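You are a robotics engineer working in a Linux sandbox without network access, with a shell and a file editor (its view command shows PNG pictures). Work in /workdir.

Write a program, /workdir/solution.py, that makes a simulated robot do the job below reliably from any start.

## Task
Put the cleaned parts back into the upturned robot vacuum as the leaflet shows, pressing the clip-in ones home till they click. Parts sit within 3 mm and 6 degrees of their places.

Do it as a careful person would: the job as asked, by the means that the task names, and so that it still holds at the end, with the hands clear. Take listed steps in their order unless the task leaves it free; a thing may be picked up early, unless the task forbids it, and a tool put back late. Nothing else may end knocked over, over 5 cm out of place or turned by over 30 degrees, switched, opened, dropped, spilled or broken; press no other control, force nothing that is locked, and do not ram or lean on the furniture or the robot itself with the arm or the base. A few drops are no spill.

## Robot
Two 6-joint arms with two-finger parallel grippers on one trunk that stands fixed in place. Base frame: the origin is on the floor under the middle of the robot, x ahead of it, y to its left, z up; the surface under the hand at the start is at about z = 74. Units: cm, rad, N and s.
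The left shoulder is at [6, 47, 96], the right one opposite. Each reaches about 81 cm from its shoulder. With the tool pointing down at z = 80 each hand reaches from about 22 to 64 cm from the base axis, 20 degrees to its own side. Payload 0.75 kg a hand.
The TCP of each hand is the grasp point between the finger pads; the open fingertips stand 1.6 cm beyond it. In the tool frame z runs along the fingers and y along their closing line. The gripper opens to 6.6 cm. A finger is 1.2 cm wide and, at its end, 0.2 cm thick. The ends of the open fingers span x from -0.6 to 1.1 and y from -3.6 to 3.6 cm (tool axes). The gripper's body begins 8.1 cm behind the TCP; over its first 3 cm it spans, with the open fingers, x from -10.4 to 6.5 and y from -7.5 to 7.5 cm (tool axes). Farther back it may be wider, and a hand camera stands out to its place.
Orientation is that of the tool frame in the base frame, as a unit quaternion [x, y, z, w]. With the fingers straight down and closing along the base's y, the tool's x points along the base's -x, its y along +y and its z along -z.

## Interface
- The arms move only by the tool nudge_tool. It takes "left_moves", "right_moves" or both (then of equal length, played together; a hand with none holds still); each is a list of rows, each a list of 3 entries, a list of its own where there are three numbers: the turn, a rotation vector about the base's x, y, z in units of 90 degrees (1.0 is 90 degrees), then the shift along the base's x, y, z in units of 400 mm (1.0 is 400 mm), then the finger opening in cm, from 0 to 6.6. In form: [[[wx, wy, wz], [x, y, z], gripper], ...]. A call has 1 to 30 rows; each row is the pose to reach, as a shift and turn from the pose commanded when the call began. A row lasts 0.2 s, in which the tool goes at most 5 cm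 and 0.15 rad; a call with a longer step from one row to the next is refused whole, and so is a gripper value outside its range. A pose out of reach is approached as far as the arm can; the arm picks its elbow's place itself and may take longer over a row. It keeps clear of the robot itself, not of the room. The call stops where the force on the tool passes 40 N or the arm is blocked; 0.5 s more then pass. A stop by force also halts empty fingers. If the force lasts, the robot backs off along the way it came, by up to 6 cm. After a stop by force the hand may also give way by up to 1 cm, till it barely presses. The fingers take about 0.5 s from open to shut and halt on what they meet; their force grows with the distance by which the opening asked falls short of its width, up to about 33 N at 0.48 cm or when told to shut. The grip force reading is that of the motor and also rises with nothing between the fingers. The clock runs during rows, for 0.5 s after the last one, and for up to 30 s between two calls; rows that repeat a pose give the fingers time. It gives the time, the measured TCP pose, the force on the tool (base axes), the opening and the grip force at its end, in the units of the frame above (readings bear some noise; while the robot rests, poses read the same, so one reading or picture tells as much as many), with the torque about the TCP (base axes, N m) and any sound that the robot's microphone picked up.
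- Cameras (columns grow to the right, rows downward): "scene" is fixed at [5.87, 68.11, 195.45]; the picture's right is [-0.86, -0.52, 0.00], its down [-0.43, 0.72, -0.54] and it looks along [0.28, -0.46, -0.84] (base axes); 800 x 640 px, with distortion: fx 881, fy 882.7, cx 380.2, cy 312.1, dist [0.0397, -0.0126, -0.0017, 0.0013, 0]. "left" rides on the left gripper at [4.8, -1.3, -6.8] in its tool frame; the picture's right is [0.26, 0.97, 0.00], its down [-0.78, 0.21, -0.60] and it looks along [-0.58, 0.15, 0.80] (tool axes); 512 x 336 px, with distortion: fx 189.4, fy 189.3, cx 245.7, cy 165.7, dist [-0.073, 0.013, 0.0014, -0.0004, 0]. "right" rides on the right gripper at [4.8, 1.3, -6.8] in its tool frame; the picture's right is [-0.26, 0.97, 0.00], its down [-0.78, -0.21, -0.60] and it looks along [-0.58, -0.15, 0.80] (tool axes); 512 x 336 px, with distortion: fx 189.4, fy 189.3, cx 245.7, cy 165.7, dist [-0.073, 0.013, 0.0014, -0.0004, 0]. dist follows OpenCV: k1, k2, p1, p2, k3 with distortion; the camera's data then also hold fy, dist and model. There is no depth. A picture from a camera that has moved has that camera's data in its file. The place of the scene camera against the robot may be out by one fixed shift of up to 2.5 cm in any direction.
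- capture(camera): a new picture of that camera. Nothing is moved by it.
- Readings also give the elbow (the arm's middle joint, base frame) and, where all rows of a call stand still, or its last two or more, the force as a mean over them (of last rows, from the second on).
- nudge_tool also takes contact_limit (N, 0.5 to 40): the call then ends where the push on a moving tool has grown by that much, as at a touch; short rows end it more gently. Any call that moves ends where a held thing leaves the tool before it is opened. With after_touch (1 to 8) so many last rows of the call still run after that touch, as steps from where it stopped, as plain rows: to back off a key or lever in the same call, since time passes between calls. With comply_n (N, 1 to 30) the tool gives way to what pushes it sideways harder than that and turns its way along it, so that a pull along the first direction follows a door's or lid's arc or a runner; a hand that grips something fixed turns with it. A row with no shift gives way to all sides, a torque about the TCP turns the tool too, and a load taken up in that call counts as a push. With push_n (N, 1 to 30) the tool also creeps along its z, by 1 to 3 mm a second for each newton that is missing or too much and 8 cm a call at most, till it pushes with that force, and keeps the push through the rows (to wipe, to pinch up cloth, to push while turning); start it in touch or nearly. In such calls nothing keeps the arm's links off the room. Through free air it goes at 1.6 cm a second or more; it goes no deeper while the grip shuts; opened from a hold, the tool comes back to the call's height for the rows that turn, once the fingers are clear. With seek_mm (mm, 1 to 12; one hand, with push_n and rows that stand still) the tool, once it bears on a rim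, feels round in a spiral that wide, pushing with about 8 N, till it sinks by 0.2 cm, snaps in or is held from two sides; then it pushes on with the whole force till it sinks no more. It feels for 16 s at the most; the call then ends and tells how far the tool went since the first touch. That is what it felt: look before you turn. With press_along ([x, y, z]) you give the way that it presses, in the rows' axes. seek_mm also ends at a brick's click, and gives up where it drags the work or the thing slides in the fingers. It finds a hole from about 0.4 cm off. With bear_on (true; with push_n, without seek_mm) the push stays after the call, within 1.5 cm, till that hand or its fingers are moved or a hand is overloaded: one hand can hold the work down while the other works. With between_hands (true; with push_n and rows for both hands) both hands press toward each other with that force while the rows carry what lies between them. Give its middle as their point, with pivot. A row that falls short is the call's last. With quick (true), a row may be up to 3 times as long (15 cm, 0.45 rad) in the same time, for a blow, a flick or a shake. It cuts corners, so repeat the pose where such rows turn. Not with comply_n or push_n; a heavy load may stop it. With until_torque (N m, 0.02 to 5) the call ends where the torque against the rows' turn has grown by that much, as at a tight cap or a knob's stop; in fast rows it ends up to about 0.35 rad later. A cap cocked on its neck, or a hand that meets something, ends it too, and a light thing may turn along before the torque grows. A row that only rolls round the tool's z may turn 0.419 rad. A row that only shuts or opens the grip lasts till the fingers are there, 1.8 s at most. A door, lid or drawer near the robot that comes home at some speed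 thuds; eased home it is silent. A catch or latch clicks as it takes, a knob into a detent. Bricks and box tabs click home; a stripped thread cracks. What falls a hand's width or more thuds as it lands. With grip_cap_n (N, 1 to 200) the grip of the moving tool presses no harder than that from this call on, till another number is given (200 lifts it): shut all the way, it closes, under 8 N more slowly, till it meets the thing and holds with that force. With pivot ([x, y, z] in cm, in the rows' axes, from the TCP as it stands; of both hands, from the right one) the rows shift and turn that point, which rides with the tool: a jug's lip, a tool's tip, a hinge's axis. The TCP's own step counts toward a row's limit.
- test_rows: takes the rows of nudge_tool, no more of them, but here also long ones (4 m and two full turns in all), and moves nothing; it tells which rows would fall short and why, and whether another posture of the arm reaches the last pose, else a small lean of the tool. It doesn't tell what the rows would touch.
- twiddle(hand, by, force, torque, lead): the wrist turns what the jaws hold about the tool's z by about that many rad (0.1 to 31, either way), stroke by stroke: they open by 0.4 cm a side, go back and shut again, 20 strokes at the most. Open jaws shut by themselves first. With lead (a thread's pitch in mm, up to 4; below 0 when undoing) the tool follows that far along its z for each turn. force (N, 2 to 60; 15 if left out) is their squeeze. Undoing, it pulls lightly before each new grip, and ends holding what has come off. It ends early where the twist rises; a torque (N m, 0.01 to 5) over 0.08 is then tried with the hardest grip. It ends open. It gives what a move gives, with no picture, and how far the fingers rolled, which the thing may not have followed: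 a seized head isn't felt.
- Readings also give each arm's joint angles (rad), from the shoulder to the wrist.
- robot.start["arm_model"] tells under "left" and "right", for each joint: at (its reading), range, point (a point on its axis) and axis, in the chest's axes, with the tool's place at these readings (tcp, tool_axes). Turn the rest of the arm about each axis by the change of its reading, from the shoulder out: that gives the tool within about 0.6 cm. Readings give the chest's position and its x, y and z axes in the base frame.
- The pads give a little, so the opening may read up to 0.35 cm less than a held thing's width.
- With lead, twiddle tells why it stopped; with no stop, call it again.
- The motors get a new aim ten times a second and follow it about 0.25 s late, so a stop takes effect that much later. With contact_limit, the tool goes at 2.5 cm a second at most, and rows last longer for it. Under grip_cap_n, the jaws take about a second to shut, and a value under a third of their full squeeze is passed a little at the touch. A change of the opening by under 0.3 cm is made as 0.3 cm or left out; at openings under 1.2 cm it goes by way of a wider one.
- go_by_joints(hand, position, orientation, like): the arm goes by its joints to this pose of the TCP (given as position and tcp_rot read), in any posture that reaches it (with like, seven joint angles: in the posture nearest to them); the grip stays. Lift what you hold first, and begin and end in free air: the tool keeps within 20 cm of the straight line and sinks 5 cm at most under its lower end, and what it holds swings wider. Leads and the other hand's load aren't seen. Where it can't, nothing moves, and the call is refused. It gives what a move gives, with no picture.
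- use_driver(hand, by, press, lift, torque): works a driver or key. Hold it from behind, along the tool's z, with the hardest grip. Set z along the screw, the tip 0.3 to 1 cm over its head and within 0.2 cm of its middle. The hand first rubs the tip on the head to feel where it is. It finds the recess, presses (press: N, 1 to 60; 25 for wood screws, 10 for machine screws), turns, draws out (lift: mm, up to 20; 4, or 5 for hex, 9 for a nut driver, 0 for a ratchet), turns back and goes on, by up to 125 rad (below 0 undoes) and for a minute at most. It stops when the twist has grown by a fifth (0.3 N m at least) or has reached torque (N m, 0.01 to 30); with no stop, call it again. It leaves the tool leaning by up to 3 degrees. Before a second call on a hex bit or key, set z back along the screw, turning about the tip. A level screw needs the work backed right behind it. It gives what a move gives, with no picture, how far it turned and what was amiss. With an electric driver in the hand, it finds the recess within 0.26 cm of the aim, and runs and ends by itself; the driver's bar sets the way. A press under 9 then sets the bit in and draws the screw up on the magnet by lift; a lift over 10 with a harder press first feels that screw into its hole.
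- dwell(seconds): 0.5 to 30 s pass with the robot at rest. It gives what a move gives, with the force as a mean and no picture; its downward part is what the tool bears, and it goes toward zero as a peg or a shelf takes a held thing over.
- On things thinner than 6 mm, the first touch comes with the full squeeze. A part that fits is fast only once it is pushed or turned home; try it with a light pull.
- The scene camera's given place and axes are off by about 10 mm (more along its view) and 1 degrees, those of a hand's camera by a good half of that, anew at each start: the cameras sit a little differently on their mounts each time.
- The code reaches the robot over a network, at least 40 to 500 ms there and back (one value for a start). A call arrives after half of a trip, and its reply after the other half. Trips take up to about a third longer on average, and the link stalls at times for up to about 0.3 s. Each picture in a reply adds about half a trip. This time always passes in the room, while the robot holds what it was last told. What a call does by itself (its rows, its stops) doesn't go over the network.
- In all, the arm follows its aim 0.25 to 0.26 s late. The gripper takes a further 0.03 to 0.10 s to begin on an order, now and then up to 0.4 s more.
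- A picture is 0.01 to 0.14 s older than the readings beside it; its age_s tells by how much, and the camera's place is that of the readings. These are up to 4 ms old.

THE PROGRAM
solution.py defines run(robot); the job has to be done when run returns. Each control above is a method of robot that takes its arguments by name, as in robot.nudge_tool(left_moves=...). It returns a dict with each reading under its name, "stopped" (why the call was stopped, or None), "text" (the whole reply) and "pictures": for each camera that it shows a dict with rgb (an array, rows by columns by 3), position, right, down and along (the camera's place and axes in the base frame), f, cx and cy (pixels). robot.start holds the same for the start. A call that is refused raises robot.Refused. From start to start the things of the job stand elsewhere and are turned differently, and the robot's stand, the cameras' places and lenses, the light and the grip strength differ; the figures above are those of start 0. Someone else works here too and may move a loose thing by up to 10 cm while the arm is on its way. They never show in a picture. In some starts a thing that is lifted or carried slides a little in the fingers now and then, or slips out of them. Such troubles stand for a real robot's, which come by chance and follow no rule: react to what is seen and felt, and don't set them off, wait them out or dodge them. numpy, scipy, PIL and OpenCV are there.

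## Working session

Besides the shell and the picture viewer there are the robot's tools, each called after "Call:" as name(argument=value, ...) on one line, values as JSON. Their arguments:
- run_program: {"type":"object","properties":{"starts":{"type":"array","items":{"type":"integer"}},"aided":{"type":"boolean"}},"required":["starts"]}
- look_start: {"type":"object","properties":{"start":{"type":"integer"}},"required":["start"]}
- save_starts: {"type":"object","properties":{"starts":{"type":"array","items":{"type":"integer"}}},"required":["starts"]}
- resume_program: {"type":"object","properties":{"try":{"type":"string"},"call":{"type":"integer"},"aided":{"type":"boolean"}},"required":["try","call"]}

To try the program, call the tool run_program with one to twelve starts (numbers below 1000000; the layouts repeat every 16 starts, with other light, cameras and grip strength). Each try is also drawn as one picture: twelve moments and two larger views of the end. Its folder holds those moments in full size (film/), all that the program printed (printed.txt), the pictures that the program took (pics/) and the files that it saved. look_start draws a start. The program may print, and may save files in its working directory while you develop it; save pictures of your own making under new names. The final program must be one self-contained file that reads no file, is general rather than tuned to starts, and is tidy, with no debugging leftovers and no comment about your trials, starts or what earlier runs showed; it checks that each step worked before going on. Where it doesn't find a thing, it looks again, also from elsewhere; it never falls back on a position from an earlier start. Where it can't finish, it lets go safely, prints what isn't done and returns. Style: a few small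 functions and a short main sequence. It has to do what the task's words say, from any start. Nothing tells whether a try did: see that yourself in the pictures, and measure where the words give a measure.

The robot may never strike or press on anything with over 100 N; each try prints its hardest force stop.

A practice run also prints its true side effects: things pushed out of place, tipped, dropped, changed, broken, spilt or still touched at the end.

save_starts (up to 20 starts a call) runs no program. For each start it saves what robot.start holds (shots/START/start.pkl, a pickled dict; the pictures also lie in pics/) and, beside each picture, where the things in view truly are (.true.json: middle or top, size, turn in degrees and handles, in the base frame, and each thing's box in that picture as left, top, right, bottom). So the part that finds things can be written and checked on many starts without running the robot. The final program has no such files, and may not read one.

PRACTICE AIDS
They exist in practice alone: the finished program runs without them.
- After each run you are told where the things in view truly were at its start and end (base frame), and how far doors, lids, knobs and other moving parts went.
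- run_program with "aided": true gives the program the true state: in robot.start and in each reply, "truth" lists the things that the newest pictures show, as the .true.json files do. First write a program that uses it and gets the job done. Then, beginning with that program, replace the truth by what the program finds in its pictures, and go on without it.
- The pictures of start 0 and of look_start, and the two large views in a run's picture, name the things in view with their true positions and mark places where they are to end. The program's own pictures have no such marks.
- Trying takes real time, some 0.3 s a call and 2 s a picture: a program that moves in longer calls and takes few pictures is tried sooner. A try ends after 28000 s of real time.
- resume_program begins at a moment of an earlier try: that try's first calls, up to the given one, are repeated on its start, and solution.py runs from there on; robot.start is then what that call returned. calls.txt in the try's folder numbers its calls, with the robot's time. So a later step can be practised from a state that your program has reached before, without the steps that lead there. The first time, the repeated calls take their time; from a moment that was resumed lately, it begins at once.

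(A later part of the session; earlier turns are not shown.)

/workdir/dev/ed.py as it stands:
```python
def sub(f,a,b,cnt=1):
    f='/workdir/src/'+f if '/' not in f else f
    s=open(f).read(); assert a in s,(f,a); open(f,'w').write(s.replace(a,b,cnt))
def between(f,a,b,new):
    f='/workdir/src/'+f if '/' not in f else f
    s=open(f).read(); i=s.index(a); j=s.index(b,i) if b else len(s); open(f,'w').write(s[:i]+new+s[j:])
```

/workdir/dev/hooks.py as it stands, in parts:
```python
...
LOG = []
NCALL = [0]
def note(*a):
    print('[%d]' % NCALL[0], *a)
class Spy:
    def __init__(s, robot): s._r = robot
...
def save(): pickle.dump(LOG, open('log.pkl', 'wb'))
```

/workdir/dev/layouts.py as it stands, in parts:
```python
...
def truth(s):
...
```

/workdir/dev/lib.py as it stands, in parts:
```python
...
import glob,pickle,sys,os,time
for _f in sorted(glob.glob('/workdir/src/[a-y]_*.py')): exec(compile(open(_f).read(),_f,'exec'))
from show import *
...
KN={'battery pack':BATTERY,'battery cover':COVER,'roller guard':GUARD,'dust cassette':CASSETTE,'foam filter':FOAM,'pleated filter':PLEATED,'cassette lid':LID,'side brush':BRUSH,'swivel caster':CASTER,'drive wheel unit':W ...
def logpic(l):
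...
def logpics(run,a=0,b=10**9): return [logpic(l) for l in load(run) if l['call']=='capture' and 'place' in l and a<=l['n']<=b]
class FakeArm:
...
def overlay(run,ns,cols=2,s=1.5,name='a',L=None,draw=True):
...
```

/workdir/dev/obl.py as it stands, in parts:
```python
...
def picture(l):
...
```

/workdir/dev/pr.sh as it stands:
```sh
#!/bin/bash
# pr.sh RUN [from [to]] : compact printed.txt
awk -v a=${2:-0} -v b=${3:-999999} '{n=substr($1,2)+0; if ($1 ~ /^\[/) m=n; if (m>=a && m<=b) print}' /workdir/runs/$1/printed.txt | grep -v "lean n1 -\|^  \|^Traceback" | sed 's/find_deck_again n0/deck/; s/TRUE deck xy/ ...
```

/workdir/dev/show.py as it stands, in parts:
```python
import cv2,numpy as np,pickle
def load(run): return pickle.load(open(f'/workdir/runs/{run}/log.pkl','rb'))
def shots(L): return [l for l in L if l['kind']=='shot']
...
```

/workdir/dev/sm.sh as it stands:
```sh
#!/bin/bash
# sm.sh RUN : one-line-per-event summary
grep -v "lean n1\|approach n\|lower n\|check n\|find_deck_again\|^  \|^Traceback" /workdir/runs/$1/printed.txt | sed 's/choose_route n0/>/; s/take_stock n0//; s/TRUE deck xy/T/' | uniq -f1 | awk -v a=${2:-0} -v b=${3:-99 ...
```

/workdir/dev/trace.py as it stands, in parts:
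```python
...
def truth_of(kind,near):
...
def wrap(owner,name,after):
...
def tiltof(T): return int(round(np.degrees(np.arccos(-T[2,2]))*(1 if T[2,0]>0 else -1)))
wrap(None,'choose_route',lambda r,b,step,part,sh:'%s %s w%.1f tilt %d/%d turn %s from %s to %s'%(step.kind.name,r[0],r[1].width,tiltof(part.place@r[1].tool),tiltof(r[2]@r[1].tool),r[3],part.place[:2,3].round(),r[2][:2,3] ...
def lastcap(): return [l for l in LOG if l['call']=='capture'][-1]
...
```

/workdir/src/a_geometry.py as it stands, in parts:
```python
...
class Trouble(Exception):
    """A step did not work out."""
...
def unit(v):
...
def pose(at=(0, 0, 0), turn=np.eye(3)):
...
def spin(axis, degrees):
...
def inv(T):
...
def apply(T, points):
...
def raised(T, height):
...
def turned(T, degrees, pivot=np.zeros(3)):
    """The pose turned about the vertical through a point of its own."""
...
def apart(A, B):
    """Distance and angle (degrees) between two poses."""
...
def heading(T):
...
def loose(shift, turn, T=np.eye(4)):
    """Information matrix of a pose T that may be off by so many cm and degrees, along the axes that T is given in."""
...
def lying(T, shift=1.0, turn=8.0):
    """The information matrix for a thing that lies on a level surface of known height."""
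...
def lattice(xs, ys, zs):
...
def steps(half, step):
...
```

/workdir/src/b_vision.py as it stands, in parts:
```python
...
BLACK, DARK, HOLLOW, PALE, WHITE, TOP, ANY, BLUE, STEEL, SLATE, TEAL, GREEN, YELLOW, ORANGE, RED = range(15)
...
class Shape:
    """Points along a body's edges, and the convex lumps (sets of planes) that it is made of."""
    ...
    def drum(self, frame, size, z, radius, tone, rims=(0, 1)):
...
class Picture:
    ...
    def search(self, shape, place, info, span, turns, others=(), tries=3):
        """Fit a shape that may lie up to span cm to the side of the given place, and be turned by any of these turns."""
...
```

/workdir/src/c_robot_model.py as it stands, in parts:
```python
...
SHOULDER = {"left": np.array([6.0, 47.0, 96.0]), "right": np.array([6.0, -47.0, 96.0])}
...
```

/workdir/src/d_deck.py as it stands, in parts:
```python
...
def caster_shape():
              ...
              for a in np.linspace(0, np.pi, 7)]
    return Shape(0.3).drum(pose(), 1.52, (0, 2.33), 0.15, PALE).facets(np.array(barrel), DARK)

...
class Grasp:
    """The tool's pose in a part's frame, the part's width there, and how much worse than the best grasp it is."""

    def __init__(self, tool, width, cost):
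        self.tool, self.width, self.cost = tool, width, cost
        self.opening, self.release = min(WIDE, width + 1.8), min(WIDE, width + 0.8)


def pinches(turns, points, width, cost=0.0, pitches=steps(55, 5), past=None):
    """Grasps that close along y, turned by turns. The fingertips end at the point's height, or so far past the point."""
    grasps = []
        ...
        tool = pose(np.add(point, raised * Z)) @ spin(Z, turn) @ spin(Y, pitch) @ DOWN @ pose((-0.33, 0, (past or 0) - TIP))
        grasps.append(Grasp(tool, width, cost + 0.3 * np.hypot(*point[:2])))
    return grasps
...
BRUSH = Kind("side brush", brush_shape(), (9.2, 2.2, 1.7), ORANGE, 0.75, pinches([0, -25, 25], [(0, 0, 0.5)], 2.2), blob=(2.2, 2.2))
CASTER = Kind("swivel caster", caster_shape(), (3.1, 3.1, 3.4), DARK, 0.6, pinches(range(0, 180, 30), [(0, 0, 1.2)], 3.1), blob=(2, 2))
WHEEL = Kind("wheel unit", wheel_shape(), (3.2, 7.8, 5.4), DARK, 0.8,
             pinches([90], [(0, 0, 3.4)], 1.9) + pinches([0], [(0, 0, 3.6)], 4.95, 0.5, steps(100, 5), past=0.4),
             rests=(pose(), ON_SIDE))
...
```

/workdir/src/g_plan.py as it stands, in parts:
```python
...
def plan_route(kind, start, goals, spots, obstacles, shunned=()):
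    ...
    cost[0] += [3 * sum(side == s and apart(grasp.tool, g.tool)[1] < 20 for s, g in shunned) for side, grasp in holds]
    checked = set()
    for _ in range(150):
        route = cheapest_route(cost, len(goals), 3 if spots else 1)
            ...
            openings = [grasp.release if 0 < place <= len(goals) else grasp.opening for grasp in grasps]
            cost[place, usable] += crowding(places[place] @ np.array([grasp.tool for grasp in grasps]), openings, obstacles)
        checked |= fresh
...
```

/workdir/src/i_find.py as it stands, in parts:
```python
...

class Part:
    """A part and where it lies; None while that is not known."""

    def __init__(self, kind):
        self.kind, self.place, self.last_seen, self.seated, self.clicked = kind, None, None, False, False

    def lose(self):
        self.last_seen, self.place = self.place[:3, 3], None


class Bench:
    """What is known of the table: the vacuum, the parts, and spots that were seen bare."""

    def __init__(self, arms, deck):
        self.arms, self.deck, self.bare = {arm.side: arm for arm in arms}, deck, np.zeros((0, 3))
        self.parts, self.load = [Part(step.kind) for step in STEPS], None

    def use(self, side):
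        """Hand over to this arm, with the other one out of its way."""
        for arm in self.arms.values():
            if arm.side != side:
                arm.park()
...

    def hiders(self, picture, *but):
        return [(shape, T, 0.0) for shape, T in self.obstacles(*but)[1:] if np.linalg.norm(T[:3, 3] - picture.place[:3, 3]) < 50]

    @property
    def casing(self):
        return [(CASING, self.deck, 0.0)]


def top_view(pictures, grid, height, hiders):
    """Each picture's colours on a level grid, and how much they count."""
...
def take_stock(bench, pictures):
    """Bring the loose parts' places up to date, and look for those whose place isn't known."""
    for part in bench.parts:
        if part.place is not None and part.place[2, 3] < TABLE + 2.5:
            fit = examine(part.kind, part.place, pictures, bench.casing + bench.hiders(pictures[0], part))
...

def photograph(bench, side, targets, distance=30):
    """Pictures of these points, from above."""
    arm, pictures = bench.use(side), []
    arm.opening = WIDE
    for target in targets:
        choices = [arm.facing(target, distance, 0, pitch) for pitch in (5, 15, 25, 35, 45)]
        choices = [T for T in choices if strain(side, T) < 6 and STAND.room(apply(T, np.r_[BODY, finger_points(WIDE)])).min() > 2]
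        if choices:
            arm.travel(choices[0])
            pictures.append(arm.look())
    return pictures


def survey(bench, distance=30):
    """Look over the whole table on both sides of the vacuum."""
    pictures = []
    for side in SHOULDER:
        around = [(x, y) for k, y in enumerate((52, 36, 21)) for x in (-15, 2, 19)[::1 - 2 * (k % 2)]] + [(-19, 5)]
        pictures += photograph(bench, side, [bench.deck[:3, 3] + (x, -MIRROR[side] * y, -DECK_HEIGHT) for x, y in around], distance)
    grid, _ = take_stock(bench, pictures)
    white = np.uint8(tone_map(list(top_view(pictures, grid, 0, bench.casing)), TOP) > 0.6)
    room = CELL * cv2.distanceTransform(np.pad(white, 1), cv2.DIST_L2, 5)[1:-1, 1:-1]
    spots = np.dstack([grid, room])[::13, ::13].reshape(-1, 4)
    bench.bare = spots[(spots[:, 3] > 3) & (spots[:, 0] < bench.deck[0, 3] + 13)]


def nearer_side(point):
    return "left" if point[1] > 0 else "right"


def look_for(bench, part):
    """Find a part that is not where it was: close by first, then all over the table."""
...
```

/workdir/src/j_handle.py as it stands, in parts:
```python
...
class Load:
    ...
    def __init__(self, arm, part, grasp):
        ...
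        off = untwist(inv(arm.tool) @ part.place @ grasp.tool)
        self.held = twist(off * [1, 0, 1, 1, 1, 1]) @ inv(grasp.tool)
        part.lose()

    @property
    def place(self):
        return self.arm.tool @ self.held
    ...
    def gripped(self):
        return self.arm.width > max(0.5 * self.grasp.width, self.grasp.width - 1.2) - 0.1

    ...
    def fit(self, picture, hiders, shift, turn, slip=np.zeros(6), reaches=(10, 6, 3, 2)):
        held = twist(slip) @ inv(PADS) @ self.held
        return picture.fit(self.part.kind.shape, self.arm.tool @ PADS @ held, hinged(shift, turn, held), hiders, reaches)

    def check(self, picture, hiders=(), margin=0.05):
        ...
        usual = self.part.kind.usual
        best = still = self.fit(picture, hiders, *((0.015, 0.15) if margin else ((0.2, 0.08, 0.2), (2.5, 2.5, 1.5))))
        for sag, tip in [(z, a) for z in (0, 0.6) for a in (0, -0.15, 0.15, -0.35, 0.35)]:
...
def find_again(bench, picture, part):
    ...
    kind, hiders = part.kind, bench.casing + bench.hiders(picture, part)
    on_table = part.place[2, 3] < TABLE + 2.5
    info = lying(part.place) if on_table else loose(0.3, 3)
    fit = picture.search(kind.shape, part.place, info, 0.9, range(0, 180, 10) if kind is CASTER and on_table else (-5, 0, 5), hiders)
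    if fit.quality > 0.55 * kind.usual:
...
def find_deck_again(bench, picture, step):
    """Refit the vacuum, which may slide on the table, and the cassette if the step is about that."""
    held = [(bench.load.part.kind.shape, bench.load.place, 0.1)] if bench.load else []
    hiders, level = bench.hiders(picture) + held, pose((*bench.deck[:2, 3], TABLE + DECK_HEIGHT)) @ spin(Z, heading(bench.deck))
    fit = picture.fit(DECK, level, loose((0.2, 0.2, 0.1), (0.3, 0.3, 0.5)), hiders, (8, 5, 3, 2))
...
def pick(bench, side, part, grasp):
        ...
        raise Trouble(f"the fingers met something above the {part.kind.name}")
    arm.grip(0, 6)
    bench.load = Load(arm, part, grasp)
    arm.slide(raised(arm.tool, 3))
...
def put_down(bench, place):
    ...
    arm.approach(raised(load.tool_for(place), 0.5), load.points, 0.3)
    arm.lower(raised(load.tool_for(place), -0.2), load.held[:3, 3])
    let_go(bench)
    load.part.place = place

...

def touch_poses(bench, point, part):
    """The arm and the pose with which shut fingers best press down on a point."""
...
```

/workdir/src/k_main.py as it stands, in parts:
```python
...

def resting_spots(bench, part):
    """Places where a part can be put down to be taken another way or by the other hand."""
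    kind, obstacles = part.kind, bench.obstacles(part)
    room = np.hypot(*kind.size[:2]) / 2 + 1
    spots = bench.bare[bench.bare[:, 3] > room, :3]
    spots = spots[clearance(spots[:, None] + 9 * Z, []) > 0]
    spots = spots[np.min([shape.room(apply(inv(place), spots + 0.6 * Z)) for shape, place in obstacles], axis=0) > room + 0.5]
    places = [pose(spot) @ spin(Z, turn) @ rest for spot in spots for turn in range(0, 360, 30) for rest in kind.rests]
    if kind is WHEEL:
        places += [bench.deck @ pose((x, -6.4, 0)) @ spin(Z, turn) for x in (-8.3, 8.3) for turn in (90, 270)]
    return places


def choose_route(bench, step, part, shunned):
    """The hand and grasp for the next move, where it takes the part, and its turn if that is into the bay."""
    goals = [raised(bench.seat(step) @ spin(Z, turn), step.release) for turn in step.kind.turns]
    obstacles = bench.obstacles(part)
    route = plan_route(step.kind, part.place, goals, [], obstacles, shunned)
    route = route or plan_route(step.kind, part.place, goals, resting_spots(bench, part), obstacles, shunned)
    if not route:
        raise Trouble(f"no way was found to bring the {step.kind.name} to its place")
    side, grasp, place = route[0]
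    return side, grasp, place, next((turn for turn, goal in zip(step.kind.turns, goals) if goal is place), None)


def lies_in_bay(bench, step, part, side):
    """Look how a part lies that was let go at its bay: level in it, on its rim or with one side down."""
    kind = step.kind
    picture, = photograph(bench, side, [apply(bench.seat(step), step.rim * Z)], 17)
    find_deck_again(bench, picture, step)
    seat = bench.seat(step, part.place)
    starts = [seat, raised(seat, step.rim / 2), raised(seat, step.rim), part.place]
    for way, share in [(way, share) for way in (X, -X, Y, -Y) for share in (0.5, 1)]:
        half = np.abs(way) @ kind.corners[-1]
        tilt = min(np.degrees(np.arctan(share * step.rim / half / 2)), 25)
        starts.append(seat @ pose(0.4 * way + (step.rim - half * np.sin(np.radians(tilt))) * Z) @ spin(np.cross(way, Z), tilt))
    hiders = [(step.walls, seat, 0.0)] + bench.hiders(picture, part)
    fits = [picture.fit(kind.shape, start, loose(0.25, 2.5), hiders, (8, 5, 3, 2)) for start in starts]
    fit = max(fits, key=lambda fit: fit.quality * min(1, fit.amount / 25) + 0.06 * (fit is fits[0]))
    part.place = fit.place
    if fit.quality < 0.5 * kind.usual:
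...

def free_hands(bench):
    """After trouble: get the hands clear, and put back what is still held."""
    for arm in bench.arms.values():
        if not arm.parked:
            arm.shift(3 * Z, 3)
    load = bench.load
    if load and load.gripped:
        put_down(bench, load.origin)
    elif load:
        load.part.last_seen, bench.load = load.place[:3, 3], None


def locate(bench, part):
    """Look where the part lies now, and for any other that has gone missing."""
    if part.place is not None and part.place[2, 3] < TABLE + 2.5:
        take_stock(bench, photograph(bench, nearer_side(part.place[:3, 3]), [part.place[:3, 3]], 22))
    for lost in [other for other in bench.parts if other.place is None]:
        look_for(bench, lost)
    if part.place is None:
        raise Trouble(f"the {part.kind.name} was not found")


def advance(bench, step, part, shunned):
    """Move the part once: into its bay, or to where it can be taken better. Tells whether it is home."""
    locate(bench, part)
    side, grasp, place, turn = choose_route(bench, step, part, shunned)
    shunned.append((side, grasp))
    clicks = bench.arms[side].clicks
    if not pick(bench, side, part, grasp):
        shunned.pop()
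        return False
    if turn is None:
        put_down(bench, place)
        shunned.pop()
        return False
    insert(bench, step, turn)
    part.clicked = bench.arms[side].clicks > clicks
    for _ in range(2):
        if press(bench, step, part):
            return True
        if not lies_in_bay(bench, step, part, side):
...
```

```bash
cd /workdir/dev; cat layouts.py | head -12; cat > e1.py <<'EOF'
from ed import *
sub('d_deck.py','Shape(0.3).drum(pose(), 1.52, (0, 2.33), 0.15, PALE)','Shape(0.12).drum(pose(), 1.55, (0, 2.33), 0.05, PALE)')
sub('d_deck.py','(3.1, 3.1, 3.4), DARK, 0.6,','(3.1, 3.1, 3.4), DARK, 0.68,')
sub('d_deck.py','''    """The tool's pose in a part's frame, the part's width there, and how much worse than the best grasp it is."""

    def __init__(self, tool, width, cost):
        self.tool, self.width, self.cost = tool, width, cost''','''    """The tool's pose in a part's frame, the part's width there, and how much worse than the best grasp it is.

    A rough grasp is good for turning a part over, but not for putting it in."""

    def __init__(self, tool, width, cost, rough):
        self.tool, self.width, self.cost, self.rough = tool, width, cost, rough''')
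sub('d_deck.py','cost + 0.3 * np.hypot(*point[:2])))','cost + 0.3 * np.hypot(*point[:2]), past is not None))')
sub('d_deck.py','pinches([0], [(0, 0, 3.6)], 4.95, 0.5, steps(100, 5), past=0.4)','pinches([0], [(0, 0, 3.88)], 5, 0.5, steps(70, 5), past=0.4)')
sub('g_plan.py','''    checked = set()
''','''    cost[1:1 + len(goals)] += [25 * grasp.rough for _, grasp in holds]
    checked = set()
''')
sub('g_plan.py','''            cost[place, usable] += crowding(places[place] @ np.array([grasp.tool for grasp in grasps]), openings, obstacles)''','''            tools = places[place] @ np.array([grasp.tool for grasp in grasps])
            cost[place, usable] += crowding(tools, openings, obstacles + [(kind.shape, places[place])])''')
EOF
python3 e1.py; cat > feas.py <<'EOF'
from layouts import *
def world(s,rng=None):
    T=truth(s); v=T[0]; deck=pose(v['centre'][:2]+[81.])@spin(Z,v['yaw']); b=Bench([FakeArm('left'),FakeArm('right')],deck); n=0
    for a in b.arms.values(): a.parked=False
    for t in T:
        if t['name'] not in('leaflet','robot vacuum'):
            k=KN.get(t['name'])
            if k is None: k=(GREEN_ROLLER,RED_ROLLER)[n]; n+=1
            next(p for p in b.parts if p.kind is k and p.place is None).place=pose(t['centre'][:2]+[74.])@spin(Z,t['yaw'])@(ON_SIDE if t['tilt']>45 else pose())
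    xy=np.array([p.place[:2,3] for p in b.parts]); lo,hi=xy.min(0)-(6,8),xy.max(0)+8
    g=lattice(np.arange(lo[0],hi[0],3.9),np.arange(lo[1],hi[1],3.9),[74])
    room=np.minimum(np.minimum((g[:,:2]-lo).min(1),(hi-g[:,:2]).min(1)),np.linalg.norm(g[:,:2]-deck[:2,3],axis=1)-18)
    b.bare=np.c_[g,room][(room>3)&(g[:,0]<deck[0,3]+13)]
    return b
def tilt(T): return int(round(np.degrees(np.arccos(-T[2,2]))*(1 if T[2,0]>0 else -1)))
def short(k): return k.name.split()[0][:4]+k.name.split()[1][:1]
def route_for(b,step,part):
    goals=[raised(b.seat(step)@spin(Z,t),step.release) for t in step.kind.turns]; obs=b.obstacles(part)
    r=plan_route(step.kind,part.place,goals,[],obs)
    if not r or r[0][1].rough: r=plan_route(step.kind,part.place,goals,resting_spots(b,part),obs)
    return r,goals
if __name__=='__main__':
  for s in map(int,sys.argv[1:]) if sys.argv[1:] else range(16):
    b=world(s); out=[]; t0=time.time()
    for step in STEPS:
        part=next(p for p in b.parts if p.kind is step.kind and not p.seated); k=step.kind
        r,goals=route_for(b,step,part)
        if not r: out.append('%s:FAIL(%s)'%(short(k),'pick' if not np.isfinite(reach_costs(k,[part.place])).any() else 'goal' if not np.isfinite(reach_costs(k,goals)).any() else 'hit'))
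        else:
            txt=[];cur=part.place
            for side,g,to in r: txt.append('%s%d/%d'%(side[0].upper(),tilt(cur@g.tool),tilt(to@g.tool))); cur=to
            gc=strain(r[-1][0],r[-1][2]@r[-1][1].tool)
            if len(r)>1 or gc>2.5: out.append(short(k)+':'+'>'.join(txt)+('[%.0f]'%gc if gc>2.5 else '')+'ROUGH'*r[-1][1].rough)
        part.place,part.seated=b.seat(step),True
    print(s,b.deck[:2,3].round(0),' '.join(out),'%.0fs'%(time.time()-t0),flush=True)
EOF
sed -i "s/glob.glob('\/workdir\/src\/\[a-y\]_\*.py')/glob.glob('\/workdir\/src\/[a-z]_*.py')/" lib.py; (python3 feas.py 0 1 2 3 4 5 6 7 > /tmp/f1 & python3 feas.py 8 9 10 11 12 13 14 15 > /tmp/f2; wait); cat /tmp/f1 /tmp/f2
```

```text
from lib import *
import json
def truth(s):
    out={}
    for f in sorted(glob.glob(f'/workdir/shots/{s}/pics/*.true.json'))[::-1]:
        for t in json.load(open(f))['things']: out.setdefault((t['name'],*t['centre']),t)
    T=list(out.values())
    if not any(t['name']=='leaflet' for t in T): T.append(dict(name='leaflet',centre=[T[0]['centre'][0]+30,T[0]['centre'][1]+29,87.3],yaw=-999,size=[42,19.3,26.5],tilt=0))
    return T
if __name__=='__main__':
  for s in range(16):
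    T=truth(s); v=T[0]; l=[t for t in T if t['name']=='leaflet'][0]
0 [42. -2.] dustc:R40/40>R30/30 wheeu:L0/0>R15/15 wheeu:L-35/55>L0/0 8s
1 [46. -8.] wheeu:L-35/55>R5/5 wheeu:L35/-55>L15/15 sideb:L-40/-40[4] 4s
2 [45.  3.] dustc:R-15/-15>R-40/-40[4] foamf:R45/45[3] pleaf:R45/45[3] cassl:R-40/-40[4] wheeu:FAIL(hit) wheeu:L45/-45>L0/0 5s
3 [ 41. -12.] wheeu:L-20/-20>L-40/50>R0/0 wheeu:FAIL(hit) sideb:L45/45[4] 7s
4 [52. -7.] dustc:FAIL(hit) cassl:R-40/-40[6] wheeu:L-35/55>R25/25 wheeu:L-35/55>L25/25 sideb:L45/45[6] 3s
5 [47. -1.] dustc:R40/40[3] cassl:R-45/-45[7] wheeu:L-20/-20>L-40/50>R25/25 wheeu:FAIL(pick) 5s
6 [39.  3.] dustc:R-20/-20>R35/35[3] cassl:FAIL(pick) wheeu:FAIL(hit) 6s
7 [45. -7.] wheeu:R45/45[3] wheeu:L-35/55>L10/10 3s
8 [38. -7.] redr:FAIL(pick) wheeu:FAIL(hit) wheeu:L-20/-20>L-35/55>L0/0 7s
9 [50. -8.] cassl:R-5/-5>R-35/-35[4] wheeu:L-35/55>R20/20 wheeu:FAIL(pick) sideb:L-50/-50[7] 5s
10 [ 40. -12.] wheeu:L40/-50>R0/0 wheeu:L45/-45>R5/5 6s
11 [40. -9.] wheeu:L-40/50>R0/0 wheeu:L-20/-20>L-35/55>L0/0 sideb:L-35/-35[3] 5s
12 [ 48. -10.] cassl:FAIL(pick) wheeu:L-35/55>R5/5 wheeu:FAIL(pick) sideb:L-25/-25>R25/25 6s
13 [ 46. -11.] battc:L25/25[3] wheeu:L20/20>L-40/50>R0/0 wheeu:L-35/55>L25/25 sideb:L-45/-45[5] 7s
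14 [46. -3.] dustc:R-20/-20>R35/35 wheeu:L-35/55>R20/20 wheeu:L40/-50>L5/5 6s
15 [50.  3.] dustc:R-15/-15>L-45/-45[7] foamf:R50/50[6] pleaf:FAIL(hit) cassl:FAIL(pick) wheeu:FAIL(hit) wheeu:L-35/55>L0/0 6s
```

```bash
cd /workdir/dev; cat > e1.py <<'EOF'
from ed import *
# ---- grasps
sub('d_deck.py','''def pinches(turns, points, width, cost=0.0, pitches=steps(55, 5), past=None):
    """Grasps that close along y, turned by turns. The fingertips end at the point's height, or so far past the point."""''','''def pinches(turns, points, width, cost=0.0, pitches=steps(55, 5), past=None, rest=pose()):
    """Grasps that close along y, turned by turns. The fingertips end at the point's height, or so far past the point."""''')
sub('d_deck.py','grasps.append(Grasp(tool, width','grasps.append(Grasp(inv(rest) @ tool, width')
sub('d_deck.py','''steps(70, 5), past=0.4),
             rests''','''steps(70, 5), past=0.4)
             + pinches([90], [(0, 0, 1.1)], 5.3, rest=ON_SIDE), rests''')
# ---- finding
between('i_find.py','class Part:','class Bench','''class Part:
    """A part and where it lies; None while that is not known."""

    def __init__(self, kind):
        self.kind, self.place, self.last_seen, self.seated, self.clicked = kind, None, None, False, False

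    def lose(self):
        self.last_seen, self.place = self.place[:3, 3], None

    @property
    def on_table(self):
        return self.place is not None and not self.seated and self.place[2, 3] < TABLE + 2.5

    @property
    def top(self):
        """A point in the middle of the side that is up."""
        size = self.kind.size
        return apply(self.place, size * Z) if self.place[2, 2] > 0.7 else apply(self.place, size * Z / 3) + size[0] / 2 * Z


''')
sub('i_find.py','np.zeros((0, 3))\n        self.parts','np.zeros((0, 4))\n        self.parts')
sub('i_find.py','''    for part in bench.parts:
        if part.place is not None and part.place[2, 3] < TABLE + 2.5:''','''    for part in bench.parts:
        if part.on_table:''')
between('i_find.py','def photograph','def nearer_side','''def photograph(bench, side, targets, distance=30):
    """Pictures of these points, from above."""
    arm, pictures = bench.use(side), []
    arm.opening = WIDE
    for target in targets:
        choices = [arm.facing(target, distance + more, 0, pitch) for more in (0, 7) for pitch in (5, 15, 25, 35, 45, -10, -25)]
        choices = [T for T in choices if strain(side, T) < 6 and STAND.room(apply(T, np.r_[BODY, finger_points(WIDE)])).min() > 2]
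        if choices:
            arm.travel(choices[0])
            pictures.append(arm.look())
    return pictures


def survey(bench, distance=30):
    """Look over the whole table on both sides of the vacuum, and note how far its top goes."""
    pictures = []
    for side in SHOULDER:
        around = [(x, y) for k, y in enumerate((52, 36, 21)) for x in (-15, 2, 19)[::1 - 2 * (k % 2)]] + [(-19, 5)]
        pictures += photograph(bench, side, [bench.deck[:3, 3] + (x, -MIRROR[side] * y, -DECK_HEIGHT) for x, y in around], distance)
    grid, _ = take_stock(bench, pictures)
    top = tone_map(list(top_view(pictures, grid, 0, bench.casing)), TOP) > 0.6
    for part in bench.parts:
        if part.on_table:
            top |= part.kind.shape.room(apply(inv(part.place), grid + 0.9 * Z)) < 2.5
    top = cv2.morphologyEx(np.uint8(top), cv2.MORPH_CLOSE, np.ones((9, 9)))
    room = CELL * cv2.distanceTransform(np.pad(top, 1), cv2.DIST_L2, 5)[1:-1, 1:-1]
    spots = np.dstack([grid, room])[::13, ::13].reshape(-1, 4)
    bench.bare = spots[spots[:, 3] > 3]


''')
between('i_find.py','def look_for',None,'''def look_around(bench, point, offsets, distance):
    pictures = photograph(bench, nearer_side(point), np.array(offsets) + (*point[:2], TABLE), distance)
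    if pictures:
        take_stock(bench, pictures)


def locate(bench, part):
    """Look where a part lies now. What has gone from its place is sought close by, and this part then all over the table."""
    if part.on_table:
        look_around(bench, part.place[:3, 3], [(0, 0, 0)], 22)
    for other in bench.parts:
        for offsets in ([(0, 0, 0)], [(6, 8, 0), (6, -8, 0), (-7, 0, 0)]):
            if other.place is None and other.last_seen is not None:
                look_around(bench, other.last_seen, offsets, 26)
        other.last_seen = None
    if part.place is None:
        survey(bench, 25)
    if part.place is None:
        raise Trouble(f"the {part.kind.name} was not found")
''')
sub('i_find.py','''    def hiders(self, picture, *but):''','''    def room(self, points, *but):
        return np.min([shape.room(apply(inv(place), points)) for shape, place in self.obstacles(*but)], axis=0)

    def hiders(self, picture, *but):''')
# ---- handling
sub('j_handle.py','''@ inv(grasp.tool)
        part.lose()''','''@ inv(grasp.tool)
        self.shape = part.kind.shape
        if part.kind is FOAM:
            self.shape = slab(*np.where(np.abs(self.held[1, :2]) > 0.7, arm.width + 0.05, FOAM.size[:2]) / 2, FOAM.size[2], 0.08, DARK)
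        part.lose()''')
sub('j_handle.py','return self.arm.width > max(0.5 * self.grasp.width, self.grasp.width - 1.2) - 0.1','return self.arm.width > 0.5 * self.grasp.width - 0.07')
sub('j_handle.py','picture.fit(self.part.kind.shape, self.arm.tool @ PADS','picture.fit(self.shape, self.arm.tool @ PADS')
sub('j_handle.py','(2.5, 2.5, 1.5))))','(2.5, 2.5, 3))))')
sub('j_handle.py','''    on_table = part.place[2, 3] < TABLE + 2.5
    info = lying(part.place) if on_table else loose(0.3, 3)
    fit = picture.search(kind.shape, part.place, info, 0.9, range(0, 180, 10) if kind is CASTER and on_table else (-5, 0, 5), hiders)''','''    info = lying(part.place) if part.on_table else loose(0.3, 3)
    fit = picture.search(kind.shape, part.place, info, 0.9, range(0, 180, 10) if kind is CASTER else (-5, 0, 5), hiders, 6)''')
sub('j_handle.py','''(bench.load.part.kind.shape, bench.load.place, 0.1)] if bench.load else []
    hiders, level = bench.hiders(picture) + held, pose(''','''(bench.load.shape, bench.load.place, 0.1)] if bench.load else []
    hiders = held + [(shape, T, 0.25 * (shape is not WHEEL.shape)) for shape, T, _ in bench.hiders(picture)]
    level = pose(''')
sub('j_handle.py','    arm.grip(0, 6)\n','    arm.grip(0, 7, grip_cap_n=12 if part.kind is FOAM else 200)\n')
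sub('j_handle.py','''    arm.lower(raised(load.tool_for(place), -0.2), load.held[:3, 3])
    let_go(bench)
    load.part.place = place''','''    if arm.lower(raised(load.tool_for(place), -0.2), load.held[:3, 3]) > 1.2 and place is not load.origin:
        raise Trouble(f"something is in the way of the {load.part.kind.name}")
    let_go(bench)
    load.part.place = place''')
between('j_handle.py','def touch_poses',None,'''def touch_pose(bench, point, part=None):
    """The arm and the pose with which shut fingers best press down on a point."""
    choices, obstacles = [], bench.obstacles(part)[int(HULL.room(apply(inv(bench.deck), point)) < 0):]
    tip = lattice((-0.16, 0.82), (-0.19, 0.19), [TIP])
    for side in SHOULDER:
        way = point - SHOULDER[side]
        for pitch, turn in [(pitch, turn) for pitch in np.arange(0, 56, 3) for turn in (0, 90, -90)]:
            T = spin(Z, np.degrees(np.arctan2(way[1], way[0]))) @ spin(Y, -pitch) @ DOWN @ spin(Z, turn)
            corners = apply(T, tip)
            T = pose(point - corners[corners[:, 2] < corners[:, 2].min() + 0.1].mean(0)) @ T
            cost = strain(side, T) + (pitch / 25) ** 2 + 0.5 * bench.arms[side].parked
            if part and part.kind is CASSETTE:      # across its thin dividing wall
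                cost -= 8 * abs(T[:3, 0] @ part.place[:3, 0])
            choices.append((cost + crowding(raised(T, 0.3)[None], [0], obstacles)[0], side, T))
    cost, side, T = min(choices, key=lambda choice: choice[0])
    if not np.isfinite(cost):
        raise Trouble("no fingertip reaches the place to press")
    return side, T


def touch(bench, point, part, clear, depth=0.8):
    """Bring shut fingers down on a point from so high. Gives the arm, the fingertip and how high it found the point."""
    side, goal = touch_pose(bench, point, part)
    arm, tip = bench.use(side), apply(inv(goal), point)
    arm.opening = 0
    arm.travel(raised(goal, clear))
    arm.approach(raised(goal, 0.6), [tip], 0.12)
    return arm, tip, arm.lower(raised(goal, -depth), tip) - depth


def press(bench, step, part):
    """Feel how high a part lies at its bay, and press it home. Tells whether it is there."""
    part.place, clicks, force = bench.seat(step, part.place), bench.clicks, 0
    arm, tip, height = touch(bench, part.top, part, step.rim + 2)
    most = (34 if step.clips and not part.clicked else 14 * (height > 0.3)) * (height < max(0.5, step.rim - 0.8))
    while bench.clicks == clicks and force < 1.6 * most and np.linalg.norm(arm.force) < most:
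        force = force + 3.5 if arm.lean(-3.5 * Z) else 0
    height = min(height, (apply(arm.tool, tip) - part.top)[2])
    if force:
        arm.lean(force * Z)
    arm.shift((3 + max(0, step.rim - part.kind.size[2])) * Z, 3)
    part.clicked |= bench.clicks > clicks
    return part.clicked if step.clips else -0.6 < height < 0.35


def drag(bench, part, by):
    """Draw a part over the table with a fingertip on its top."""
    arm, _, _ = touch(bench, part.top, part, 3)
    arm.shift(by, 2 * int(np.linalg.norm(by)), push_n=5, press_along=[0, 0, -1])
    arm.shift(5 * Z, 3)
    part.place = pose(by) @ part.place
    part.lose()


def pull_vacuum(bench, step, home):
    """Hook a fingertip into the right wheel's bay, and draw the vacuum a little way toward that arm."""
    arm, tip, _ = touch(bench, apply(bench.deck, (11.2, -1.5, -1.5)), None, 4, 0)
    way, begin = unit((SHOULDER[arm.side] - apply(arm.tool, tip)) * [1, 1, 0]), bench.deck
    for _ in range(14):
        if apart(home, bench.deck)[0] > 3 or apart(home, bench.deck)[1] > 15:
            break
        arm.shift(0.8 * way, 2)
        find_deck_again(bench, arm.look(), step)
    arm.shift(-1.5 * way, 2)
    arm.shift(5 * Z, 3)
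    return apart(begin, bench.deck)[0] > 0.5
''')
sub('i_find.py','''    @property
    def casing(self):''','''    @property
    def clicks(self):
        return sum(arm.clicks for arm in self.arms.values())

    @property
    def casing(self):''')
sub('i_find.py','''        self.parts, self.load = [Part(step.kind) for step in STEPS], None''','''        self.parts, self.load, self.home = [Part(step.kind) for step in STEPS], None, deck''')
sub('j_handle.py','def pull_vacuum(bench, step, home):','def pull_vacuum(bench, step):')
sub('j_handle.py','''    way, begin = unit((SHOULDER[arm.side] - apply(arm.tool, tip)) * [1, 1, 0]), bench.deck
''','''    way = unit((SHOULDER[arm.side] - apply(arm.tool, tip)) * [1, 1, 0])
''')
sub('j_handle.py','apart(home, bench.deck)[0] > 3 or apart(home, bench.deck)[1] > 15','apart(bench.home, bench.deck)[0] > 3 or apart(bench.home, bench.deck)[1] > 15')
sub('j_handle.py','''    return apart(begin, bench.deck)[0] > 0.5
''','')
# ---- main
between('k_main.py','def resting_spots','def lies_in_bay','''def resting_spots(bench, part):
    """Places where a part can be put down to be taken another way or by the other hand; none out by the leaflet."""
    kind, room = part.kind, np.hypot(*part.kind.size[:2]) / 2 + 1
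    spots = bench.bare[(bench.bare[:, 3] > room) & (bench.bare[:, 0] < bench.deck[0, 3] + 13), :3]
    spots = spots[(STAND.room(spots + 7 * Z) > room) & (bench.room(spots + 0.9 * Z, part) > room + 0.5)]
    places = [pose(spot) @ spin(Z, turn) @ rest for spot in spots[::1 + len(spots) // 70] for turn in range(0, 360, 30) for rest in kind.rests]
    if kind is WHEEL:
        places += [bench.deck @ pose((x, -6.4, 0)) @ spin(Z, turn) for x in (-8.3, 8.3) for turn in (90, 270)]
    return places


def goals_of(bench, step, seat=None):
    return [raised((bench.seat(step) if seat is None else seat) @ spin(Z, turn), step.release) for turn in step.kind.turns]


def choose_route(bench, step, part, shunned):
    """The hand and grasp for the next move, where it takes the part, and its turn if that is into the bay."""
    goals, obstacles = goals_of(bench, step), bench.obstacles(part)
    route = plan_route(step.kind, part.place, goals, [], obstacles, shunned)
    if not route or route[0][1].rough:
        route = plan_route(step.kind, part.place, goals, resting_spots(bench, part), obstacles, shunned)
    if route:
        side, grasp, place = route[0]
        return side, grasp, place, next((turn for turn, goal in zip(step.kind.turns, goals) if goal is place), None)


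def choose_drag(bench, step, part):
    """The shift over the table that best brings a part within reach and clear of its neighbours."""
    shifts = np.array([far * spin(Z, turn)[:3, 0] for far in (4, 7, 10, 13) for turn in range(0, 360, 20)])
    body = apply(part.place, lattice(*[np.linspace(-0.5, 0.5, 5)] * 2, (0, 1)) * part.kind.size) * [1, 1, 0] + (TABLE + 0.9) * Z
    room = bench.room(body + shifts[:, None, None] * np.linspace(0, 1, 6)[:, None, None], part).min(-1)
    edge = (bench.bare[:, 3] - np.linalg.norm(bench.bare[:, :2] - (part.top + shifts)[:, None, :2], axis=-1)).max(1, initial=0)
    cost = reach_costs(part.kind, [pose(shift) @ part.place for shift in shifts])
    cost = (cost + reach_costs(part.kind, goals_of(bench, step)).min(0).clip(max=8)).min(1)
    cost += 0.15 * np.linalg.norm(shifts, axis=1) + (3 - room[:, -1]).clip(0) + 20 * (min(room[0, 0], 0.8) - room.min(1)).clip(0)
    cost[edge < 3] = np.inf
    if not part.on_table or not np.isfinite(cost.min()):
        raise Trouble(f"no way was found to bring the {part.kind.name} to its place")
    return shifts[cost.argmin()]


def far_off(bench):
    """Whether the cassette's bay lies at the very end of the arms' reach."""
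    seat = next(bench.seat(step) for step in STEPS if step.kind is CASSETTE)
    return max(reach_costs(step.kind, goals_of(bench, step, seat @ step.seat)).min() for step in STEPS if step.within) > 3


''')
sub('k_main.py','''    picture, = photograph(bench, side, [apply(bench.seat(step), step.rim * Z)], 17)
''','''    picture, = photograph(bench, side, [apply(bench.seat(step), step.rim * Z)], 17) or [bench.use(side).look()]
''')
between('k_main.py','def free_hands',None,'''def free_hands(bench):
    """After trouble: get the hands clear, and put back what is still held."""
    for arm in bench.arms.values():
        if apply(arm.tool, TIP * Z)[2] < CRUISE - 2:
            arm.shift(3.5 * Z, 3)
    load = bench.load
    if load and load.gripped:
        put_down(bench, load.origin)
    elif load:
        load.part.last_seen, bench.load = load.place[:3, 3], None


def take_up(bench, step, part, shunned):
    """Get the part into a hand. Gives the move that it was taken for, or None if it is to be looked at again."""
    for _ in range(3):
        move = choose_route(bench, step, part, shunned)
        if move is None:
            return drag(bench, part, choose_drag(bench, step, part))
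        shunned.append(move[:2])
        if pick(bench, move[0], part, move[1]):
            return move
        shunned.pop()
        if part.place is None:
            return None


def advance(bench, step, part, shunned):
    """Move the part once: into its bay, or to where it can be taken better. Tells whether it is home."""
    locate(bench, part)
    move = take_up(bench, step, part, shunned)
    if move is None:
        return False
    side, _, place, turn = move
    if turn is None:
        put_down(bench, place)
        shunned.pop()
        return False
    clicks = bench.clicks
    insert(bench, step, turn)
    part.clicked = bench.clicks > clicks
    for _ in range(2):
        if press(bench, step, part):
            return True
        if not lies_in_bay(bench, step, part, side):
            raise Trouble(f"the {part.kind.name} lies askew")
    print(f"the {part.kind.name} lies in its place, but was not felt to go home")
    return True


def do_step(bench, step):
    part, shunned = next(part for part in bench.parts if part.kind is step.kind and not part.seated), []
    if step.kind is CASSETTE and far_off(bench):
        pull_vacuum(bench, step)
    troubles = 0
    for _ in range(12):
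        try:
            if advance(bench, step, part, shunned):
                part.seated = True
                return
        except Trouble as trouble:
            print(trouble)
            free_hands(bench)
            troubles += 1
            if troubles > 3:
                break
    raise Trouble(f"the {step.kind.name} could not be brought to its place")
''')
# ---- dev
sub('/workdir/dev/hooks.py',"""    print('[%d]' % NCALL[0], *a)
""","""    _print('[%d]' % NCALL[0], *a, file=TRACE, flush=True)
TRACE = open('trace.txt', 'w'); _print = print
def print(*a, **k): note('!!', *a)
""")
sub('/workdir/dev/trace.py',"wrap(None,'choose_route',lambda r,b,step,part,sh:'%s","""def snap(b): LOG[-1]['bench']=dict(deck=b.deck,home=b.home,bare=b.bare,parts=[(p.kind.name,p.place,p.seated) for p in b.parts],arms={s:(a.zero,a.mount) for s,a in b.arms.items()})
wrap(None,'drag',lambda r,b,part,by:'%s by %s %s'%(part.kind.name,by,truth_of(part.kind,part.last_seen)))
wrap(None,'pull_vacuum',lambda r,b,step:'%.1f cm %.0f deg'%apart(b.home,b.deck))
wrap(None,'choose_route',lambda r,b,step,part,sh:snap(b) or 'NONE %s at %s'%(part.kind.name,part.place[:3,3]) if r is None else snap(b) or '%s""")
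EOF
python3 e1.py; sed -i 's/printed.txt/trace.txt/' pr.sh sm.sh; cat > exp5.py <<'EOF'
def run(robot):
    robot=Spy(robot); arms=[Arm(robot,s) for s in('left','right')]; failed=[]
    try:
        bench=Bench(arms,calibrate(arms)); note('deck',bench.deck[:3,3],heading(bench.deck))
        survey(bench)
        for step in STEPS:
            if step.within and not bench.holder(step).seated or NCALL[0]>1400: continue
            try: do_step(bench,step)
            except Trouble as t: note('STEP FAILED',t); failed.append(step.kind.name)
        for arm in arms: arm.park()
    except Exception: note(traceback.format_exc()); failed.append('CRASH')
    finally: save(); note('END cpu',time.process_time()); _print(failed)
EOF
sed -i 's/    r=plan_route(step.kind,part.place,goals,\[\],obs)/    r=plan_route(step.kind,part.place,goals,[],obs)/; s/ \&(g\[:,0\]<deck\[0,3\]+13)//; s/&(g\[:,0\]<deck\[0,3\]+13)//' feas.py
python3 - <<'EOF'
s=open('/workdir/dev/feas.py').read()
s=s.replace("        r,goals=route_for(b,step,part)\n","""        if k is CASSETTE and far_off(b):
            d=pose(3.2*unit((SHOULDER['right']-b.deck[:3,3])*[1,1,0]))@turned(b.deck,-8); out.append('PULL')
            for p in b.parts:
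                if p.seated: p.place=d@inv(b.deck)@p.place
            b.deck=d
        r,goals=route_for(b,step,part)
        for _ in range(2):
            if not r:
                try: by=choose_drag(b,step,part); touch_pose(b,part.top,part)
                except Trouble as t: out.append(str(t)[:12]); break
                part.place=pose(by)@part.place; out.append('drag%s'%by[:2].round().astype(int)); r,goals=route_for(b,step,part)
""").replace("        part.place,part.seated=b.seat(step),True","""        part.place,part.seated=b.seat(step),True
        try: sd,T=touch_pose(b,part.top,part)
        except Trouble: out.append(short(k)+':NOTOUCH')""")
open('/workdir/dev/feas.py','w').write(s)
EOF
(python3 feas.py 0 1 2 3 4 5 6 7 > /tmp/f1 & python3 feas.py 8 9 10 11 12 13 14 15 > /tmp/f2; wait); cat /tmp/f1 /tmp/f2
```

```text
0 [42. -2.] dustc:R40/40>R30/30 wheeu:L0/0>R15/15 wheeu:L-35/55>L0/0 11s
1 [46. -8.] wheeu:L-35/55>R5/5 wheeu:L35/-55>L15/15 sideb:L-40/-40[4] 7s
2 [45.  3.] dustc:R-15/-15>R-40/-40[4] foamf:R45/45[3] pleaf:R45/45[3] cassl:R-40/-40[4] wheeu:L-10/-10>L-40/50>R0/0 wheeu:L45/-45>L0/0 8s
3 [ 41. -12.] wheeu:L0/0>L-40/50>R0/0 wheeu:L5/5>L-40/50>R5/5 sideb:L45/45[4] 8s
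4 [49. -9.] PULL dustc:R-55/-55>R30/30 wheeu:L-35/55>R15/15 wheeu:L-35/55>L25/25 sideb:L45/45[5] 7s
5 [47. -1.] dustc:R40/40[3] cassl:R-45/-45[7] wheeu:L0/0>L-40/50>R25/25 wheeu:L-10/-10>L-35/55>L0/0 7s
6 [39.  3.] dustc:R-20/-20>R35/35[3] drag[-7  0] wheeu:L5/5>L-40/50>R0/0 9s
7 [45. -7.] wheeu:R45/45[3] wheeu:L-35/55>L10/10 5s
8 [38. -7.] drag[-7 -2] wheeu:L15/15>L-40/50>R0/0 wheeu:L0/0>L-35/55>L0/0 8s
9 [50. -8.] cassl:R-5/-5>R-35/-35[4] wheeu:L-35/55>R20/20 wheeu:L0/0>L-35/55>L25/25 sideb:L-50/-50[7] 7s
10 [ 40. -12.] wheeu:L40/-50>R0/0 wheeu:L45/-45>R5/5 8s
11 [40. -9.] wheeu:L-40/50>R0/0 wheeu:L0/0>L-35/55>L0/0 sideb:L-35/-35[3] 7s
12 [ 48. -10.] drag[-9  3] wheeu:L-35/55>R5/5 wheeu:L0/0>L-35/55>L30/30 sideb:L-25/-25>R25/25 8s
13 [ 46. -11.] battc:L25/25[3] wheeu:L0/0>L-40/50>R0/0 wheeu:L-35/55>L25/25 sideb:L-45/-45[5] 8s
14 [46. -3.] dustc:R-20/-20>R35/35 wheeu:L-35/55>R20/20 wheeu:L40/-50>L5/5 8s
15 [47.  0.] PULL drag[-10   0] wheeu:L0/0>L-40/50>R0/0 wheeu:L-35/55>L-5/-5 7s
```

```bash
cd /workdir/dev; cat > e1.py <<'EOF'
from ed import *
sub('k_main.py','''    goals, obstacles = goals_of(bench, step), bench.obstacles(part)
    route = plan_route(step.kind, part.place, goals, [], obstacles, shunned)
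    if not route or route[0][1].rough:
        route = plan_route(step.kind, part.place, goals, resting_spots(bench, part), obstacles, shunned)
''','''    goals = goals_of(bench, step)
    route = plan_route(step.kind, part.place, goals, resting_spots(bench, part), bench.obstacles(part), shunned)
''')
sub('k_main.py','for step in STEPS if step.within) > 3','for step in STEPS if step.within) > 2')
s=open('feas.py').read()
s=s.replace("""    r=plan_route(step.kind,part.place,goals,[],obs)
    if not r or r[0][1].rough: r=""","    r=").replace("        if k is CASSETTE and far_off(b):","        if k is CASSETTE: out.append('(%.1f)'%max(reach_costs(st.kind, goals_of(b, st, b.seat(step) @ st.seat)).min() for st in STEPS if st.within))\n        if k is CASSETTE and far_off(b):")
open('feas.py','w').write(s)
EOF
python3 e1.py; (python3 feas.py 0 1 2 3 4 5 6 7 > /tmp/f1 & python3 feas.py 8 9 10 11 12 13 14 15 > /tmp/f2; wait); cat /tmp/f1 /tmp/f2 | sed 's/wheeu:[^ ]* //g'; cat > t2.py <<'EOF'
from lib import *
L=load('014_start1'); ns=[l['n'] for l in L if l['call']=='capture' and 745<l['n']<771]; print(ns)
p=logpics('014_start1',745,752)
for q in p:
    t=[t for t in q.truth if 'caster' in t['name']]; print(q.n,q.place[:3,3],t)
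overlay('014_start1',ns[:2],L=L,s=1)
EOF
python3 t2.py
```

```text
0 [42. -2.] (0.6) dustc:R40/40>R30/30 12s
1 [46. -8.] (0.5) sideb:L-40/-40[4] 9s
2 [43.  0.] (2.5) PULL dustc:R-15/-15>R-20/-20 pleaf:R0/0>R25/25 10s
3 [ 41. -12.] (0.0) sideb:L-15/-15>R-15/-15 13s
4 [49. -9.] (3.8) PULL dustc:R-55/-55>R30/30 sideb:L-20/-20>L40/40[3] 9s
5 [47. -1.] (1.8) dustc:R40/40[3] cassl:R-45/-45[7] 10s
6 [39.  3.] (0.4) dustc:R-20/-20>R35/35[3] drag[-7  0] 14s
7 [45. -7.] (0.4) 9s
8 [38. -7.] drag[-7 -2] (0.0) 11s
9 [ 48. -10.] (2.4) PULL sideb:L40/40[4] 10s
10 [ 40. -12.] (0.0) 11s
11 [40. -9.] (0.0) sideb:L-35/-35[3] 11s
12 [ 48. -10.] (0.7) drag[-9  3] sideb:L-25/-25>R25/25 11s
13 [ 46. -11.] battc:L25/25[3] (0.1) sideb:L10/10>R20/20 12s
14 [46. -3.] (1.2) dustc:R-20/-20>R35/35 10s
15 [47.  0.] (5.6) PULL drag[-10   0] 10s
[748, 751, 754, 757, 760, 763, 766, 769]
748 [ 45.873 -23.206  95.596] [{'name': 'swivel caster', 'centre': [32.8, 27.9, 75.7], 'size': [3.1, 3.1, 3.4], 'yaw': -37.0, 'tilt': 0, 'foot_top_z': [74.0, 77.3]}]
751 [ 45.419 -23.347  94.598] [{'name': 'swivel caster', 'centre': [32.8, 27.9, 75.7], 'size': [3.1, 3.1, 3.4], 'yaw': -37.0, 'tilt': 0, 'foot_top_z': [74.0, 77.3]}]
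```

```bash
cd /workdir/dev; cat > det2.py <<'EOF'
from lib import *
def kindof(t): return KN.get(t['name']) or ('roller' if 'roller' in t['name'] else None)
for run in sys.argv[1:]:
    L=load(run); f=f'/workdir/runs/{run}/'; txt=open(f+('trace.txt' if os.path.exists(f+'trace.txt') else 'printed.txt')).read().split('\n')
    ln=next(l for l in txt if '] deck [' in l); n0=int(ln[1:ln.index(']')]); v=ln.split('deck [')[1].replace(']',' ').split(); deck=pose([float(x) for x in v[:3]])@spin(Z,float(v[3]))
    n1=int(next(l for l in txt if 'choose_route' in l).split(']')[0][1:])-3
    P=[logpic(l) for l in L if l['call']=='capture' and 'place' in l and n0<l['n']<=n1]; del L
    b=Bench([FakeArm('left'),FakeArm('right')],deck); _,found=take_stock(b,P)
    T={}
    for p in P:
        for t in p.truth: T[(t['name'],*t['centre'])]=t
    good={};bad=[]
    for fit,k in found:
        c=apply(fit.place,k.size*Z/2); m=[t for t in T.values() if (kindof(t) is k or kindof(t)=='roller' and 'roller' in k.name and k is not GUARD) and np.linalg.norm(np.array(t['centre'])-c)<1.6]
        used=any(p.place is fit.place for p in b.parts)
        if m and used: good.setdefault(k.name[:7],[]).append(round(fit.quality,2))
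        elif not m: bad.append('%s%s %.2f %s'%('USED '*used,k.name[:9],fit.quality,c[:2].round()))
    print(run,'low',{k:float(min(v)) for k,v in good.items() if min(v)<0.9},'missing',[p.kind.name for p in b.parts if p.place is None],'\n   false',bad,flush=True)
EOF
(python3 det2.py 014_start1 014_start3 013_start1 > /tmp/f1 & python3 det2.py 014_start8 014_start0 > /tmp/f2; wait); cat /tmp/f1 /tmp/f2
```

```text
014_start1 low {} missing [] 
   false ['battery c 0.64 [47. 39.]', 'battery c 0.56 [ 34. -53.]', 'dust cass 0.73 [ 68. -30.]', 'foam filt 0.62 [34. 39.]', 'foam filt 0.55 [31. 38.]', 'USED swivel ca 0.95 [ 53. -21.]']
014_start3 low {'pleated': 0.89} missing [] 
   false ['battery c 0.67 [ 24. -48.]', 'battery c 0.57 [41. 13.]', 'dust cass 0.74 [ 63. -47.]', 'foam filt 0.68 [41. 37.]', 'foam filt 0.67 [39. 39.]', 'cassette  0.60 [ 59. -44.]', 'wheel uni 0.68 [28. 23.]']
013_start1 low {} missing [] 
   false ['battery c 0.64 [47. 39.]', 'dust cass 0.72 [ 68. -30.]', 'foam filt 0.62 [34. 39.]', 'foam filt 0.64 [31. 39.]', 'cassette  0.56 [ 64. -32.]', 'USED swivel ca 1.19 [59. -4.]']
014_start8 low {} missing [] 
   false ['battery c 0.58 [43. 19.]', 'battery c 0.56 [27. 41.]', 'foam filt 0.70 [38. 45.]', 'foam filt 0.70 [38. 42.]', 'cassette  0.77 [ 53. -35.]', 'wheel uni 0.67 [27. 41.]', 'wheel uni 0.68 [43. 19.]']
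014_start0 low {'pleated': 0.85, 'swivel ': 0.87} missing [] 
   false ['battery c 0.66 [ 69. -43.]', 'dust cass 0.68 [ 77. -30.]', 'foam filt 0.73 [50. 41.]', 'foam filt 0.75 [50. 38.]', 'wheel uni 0.60 [53. 18.]']
```

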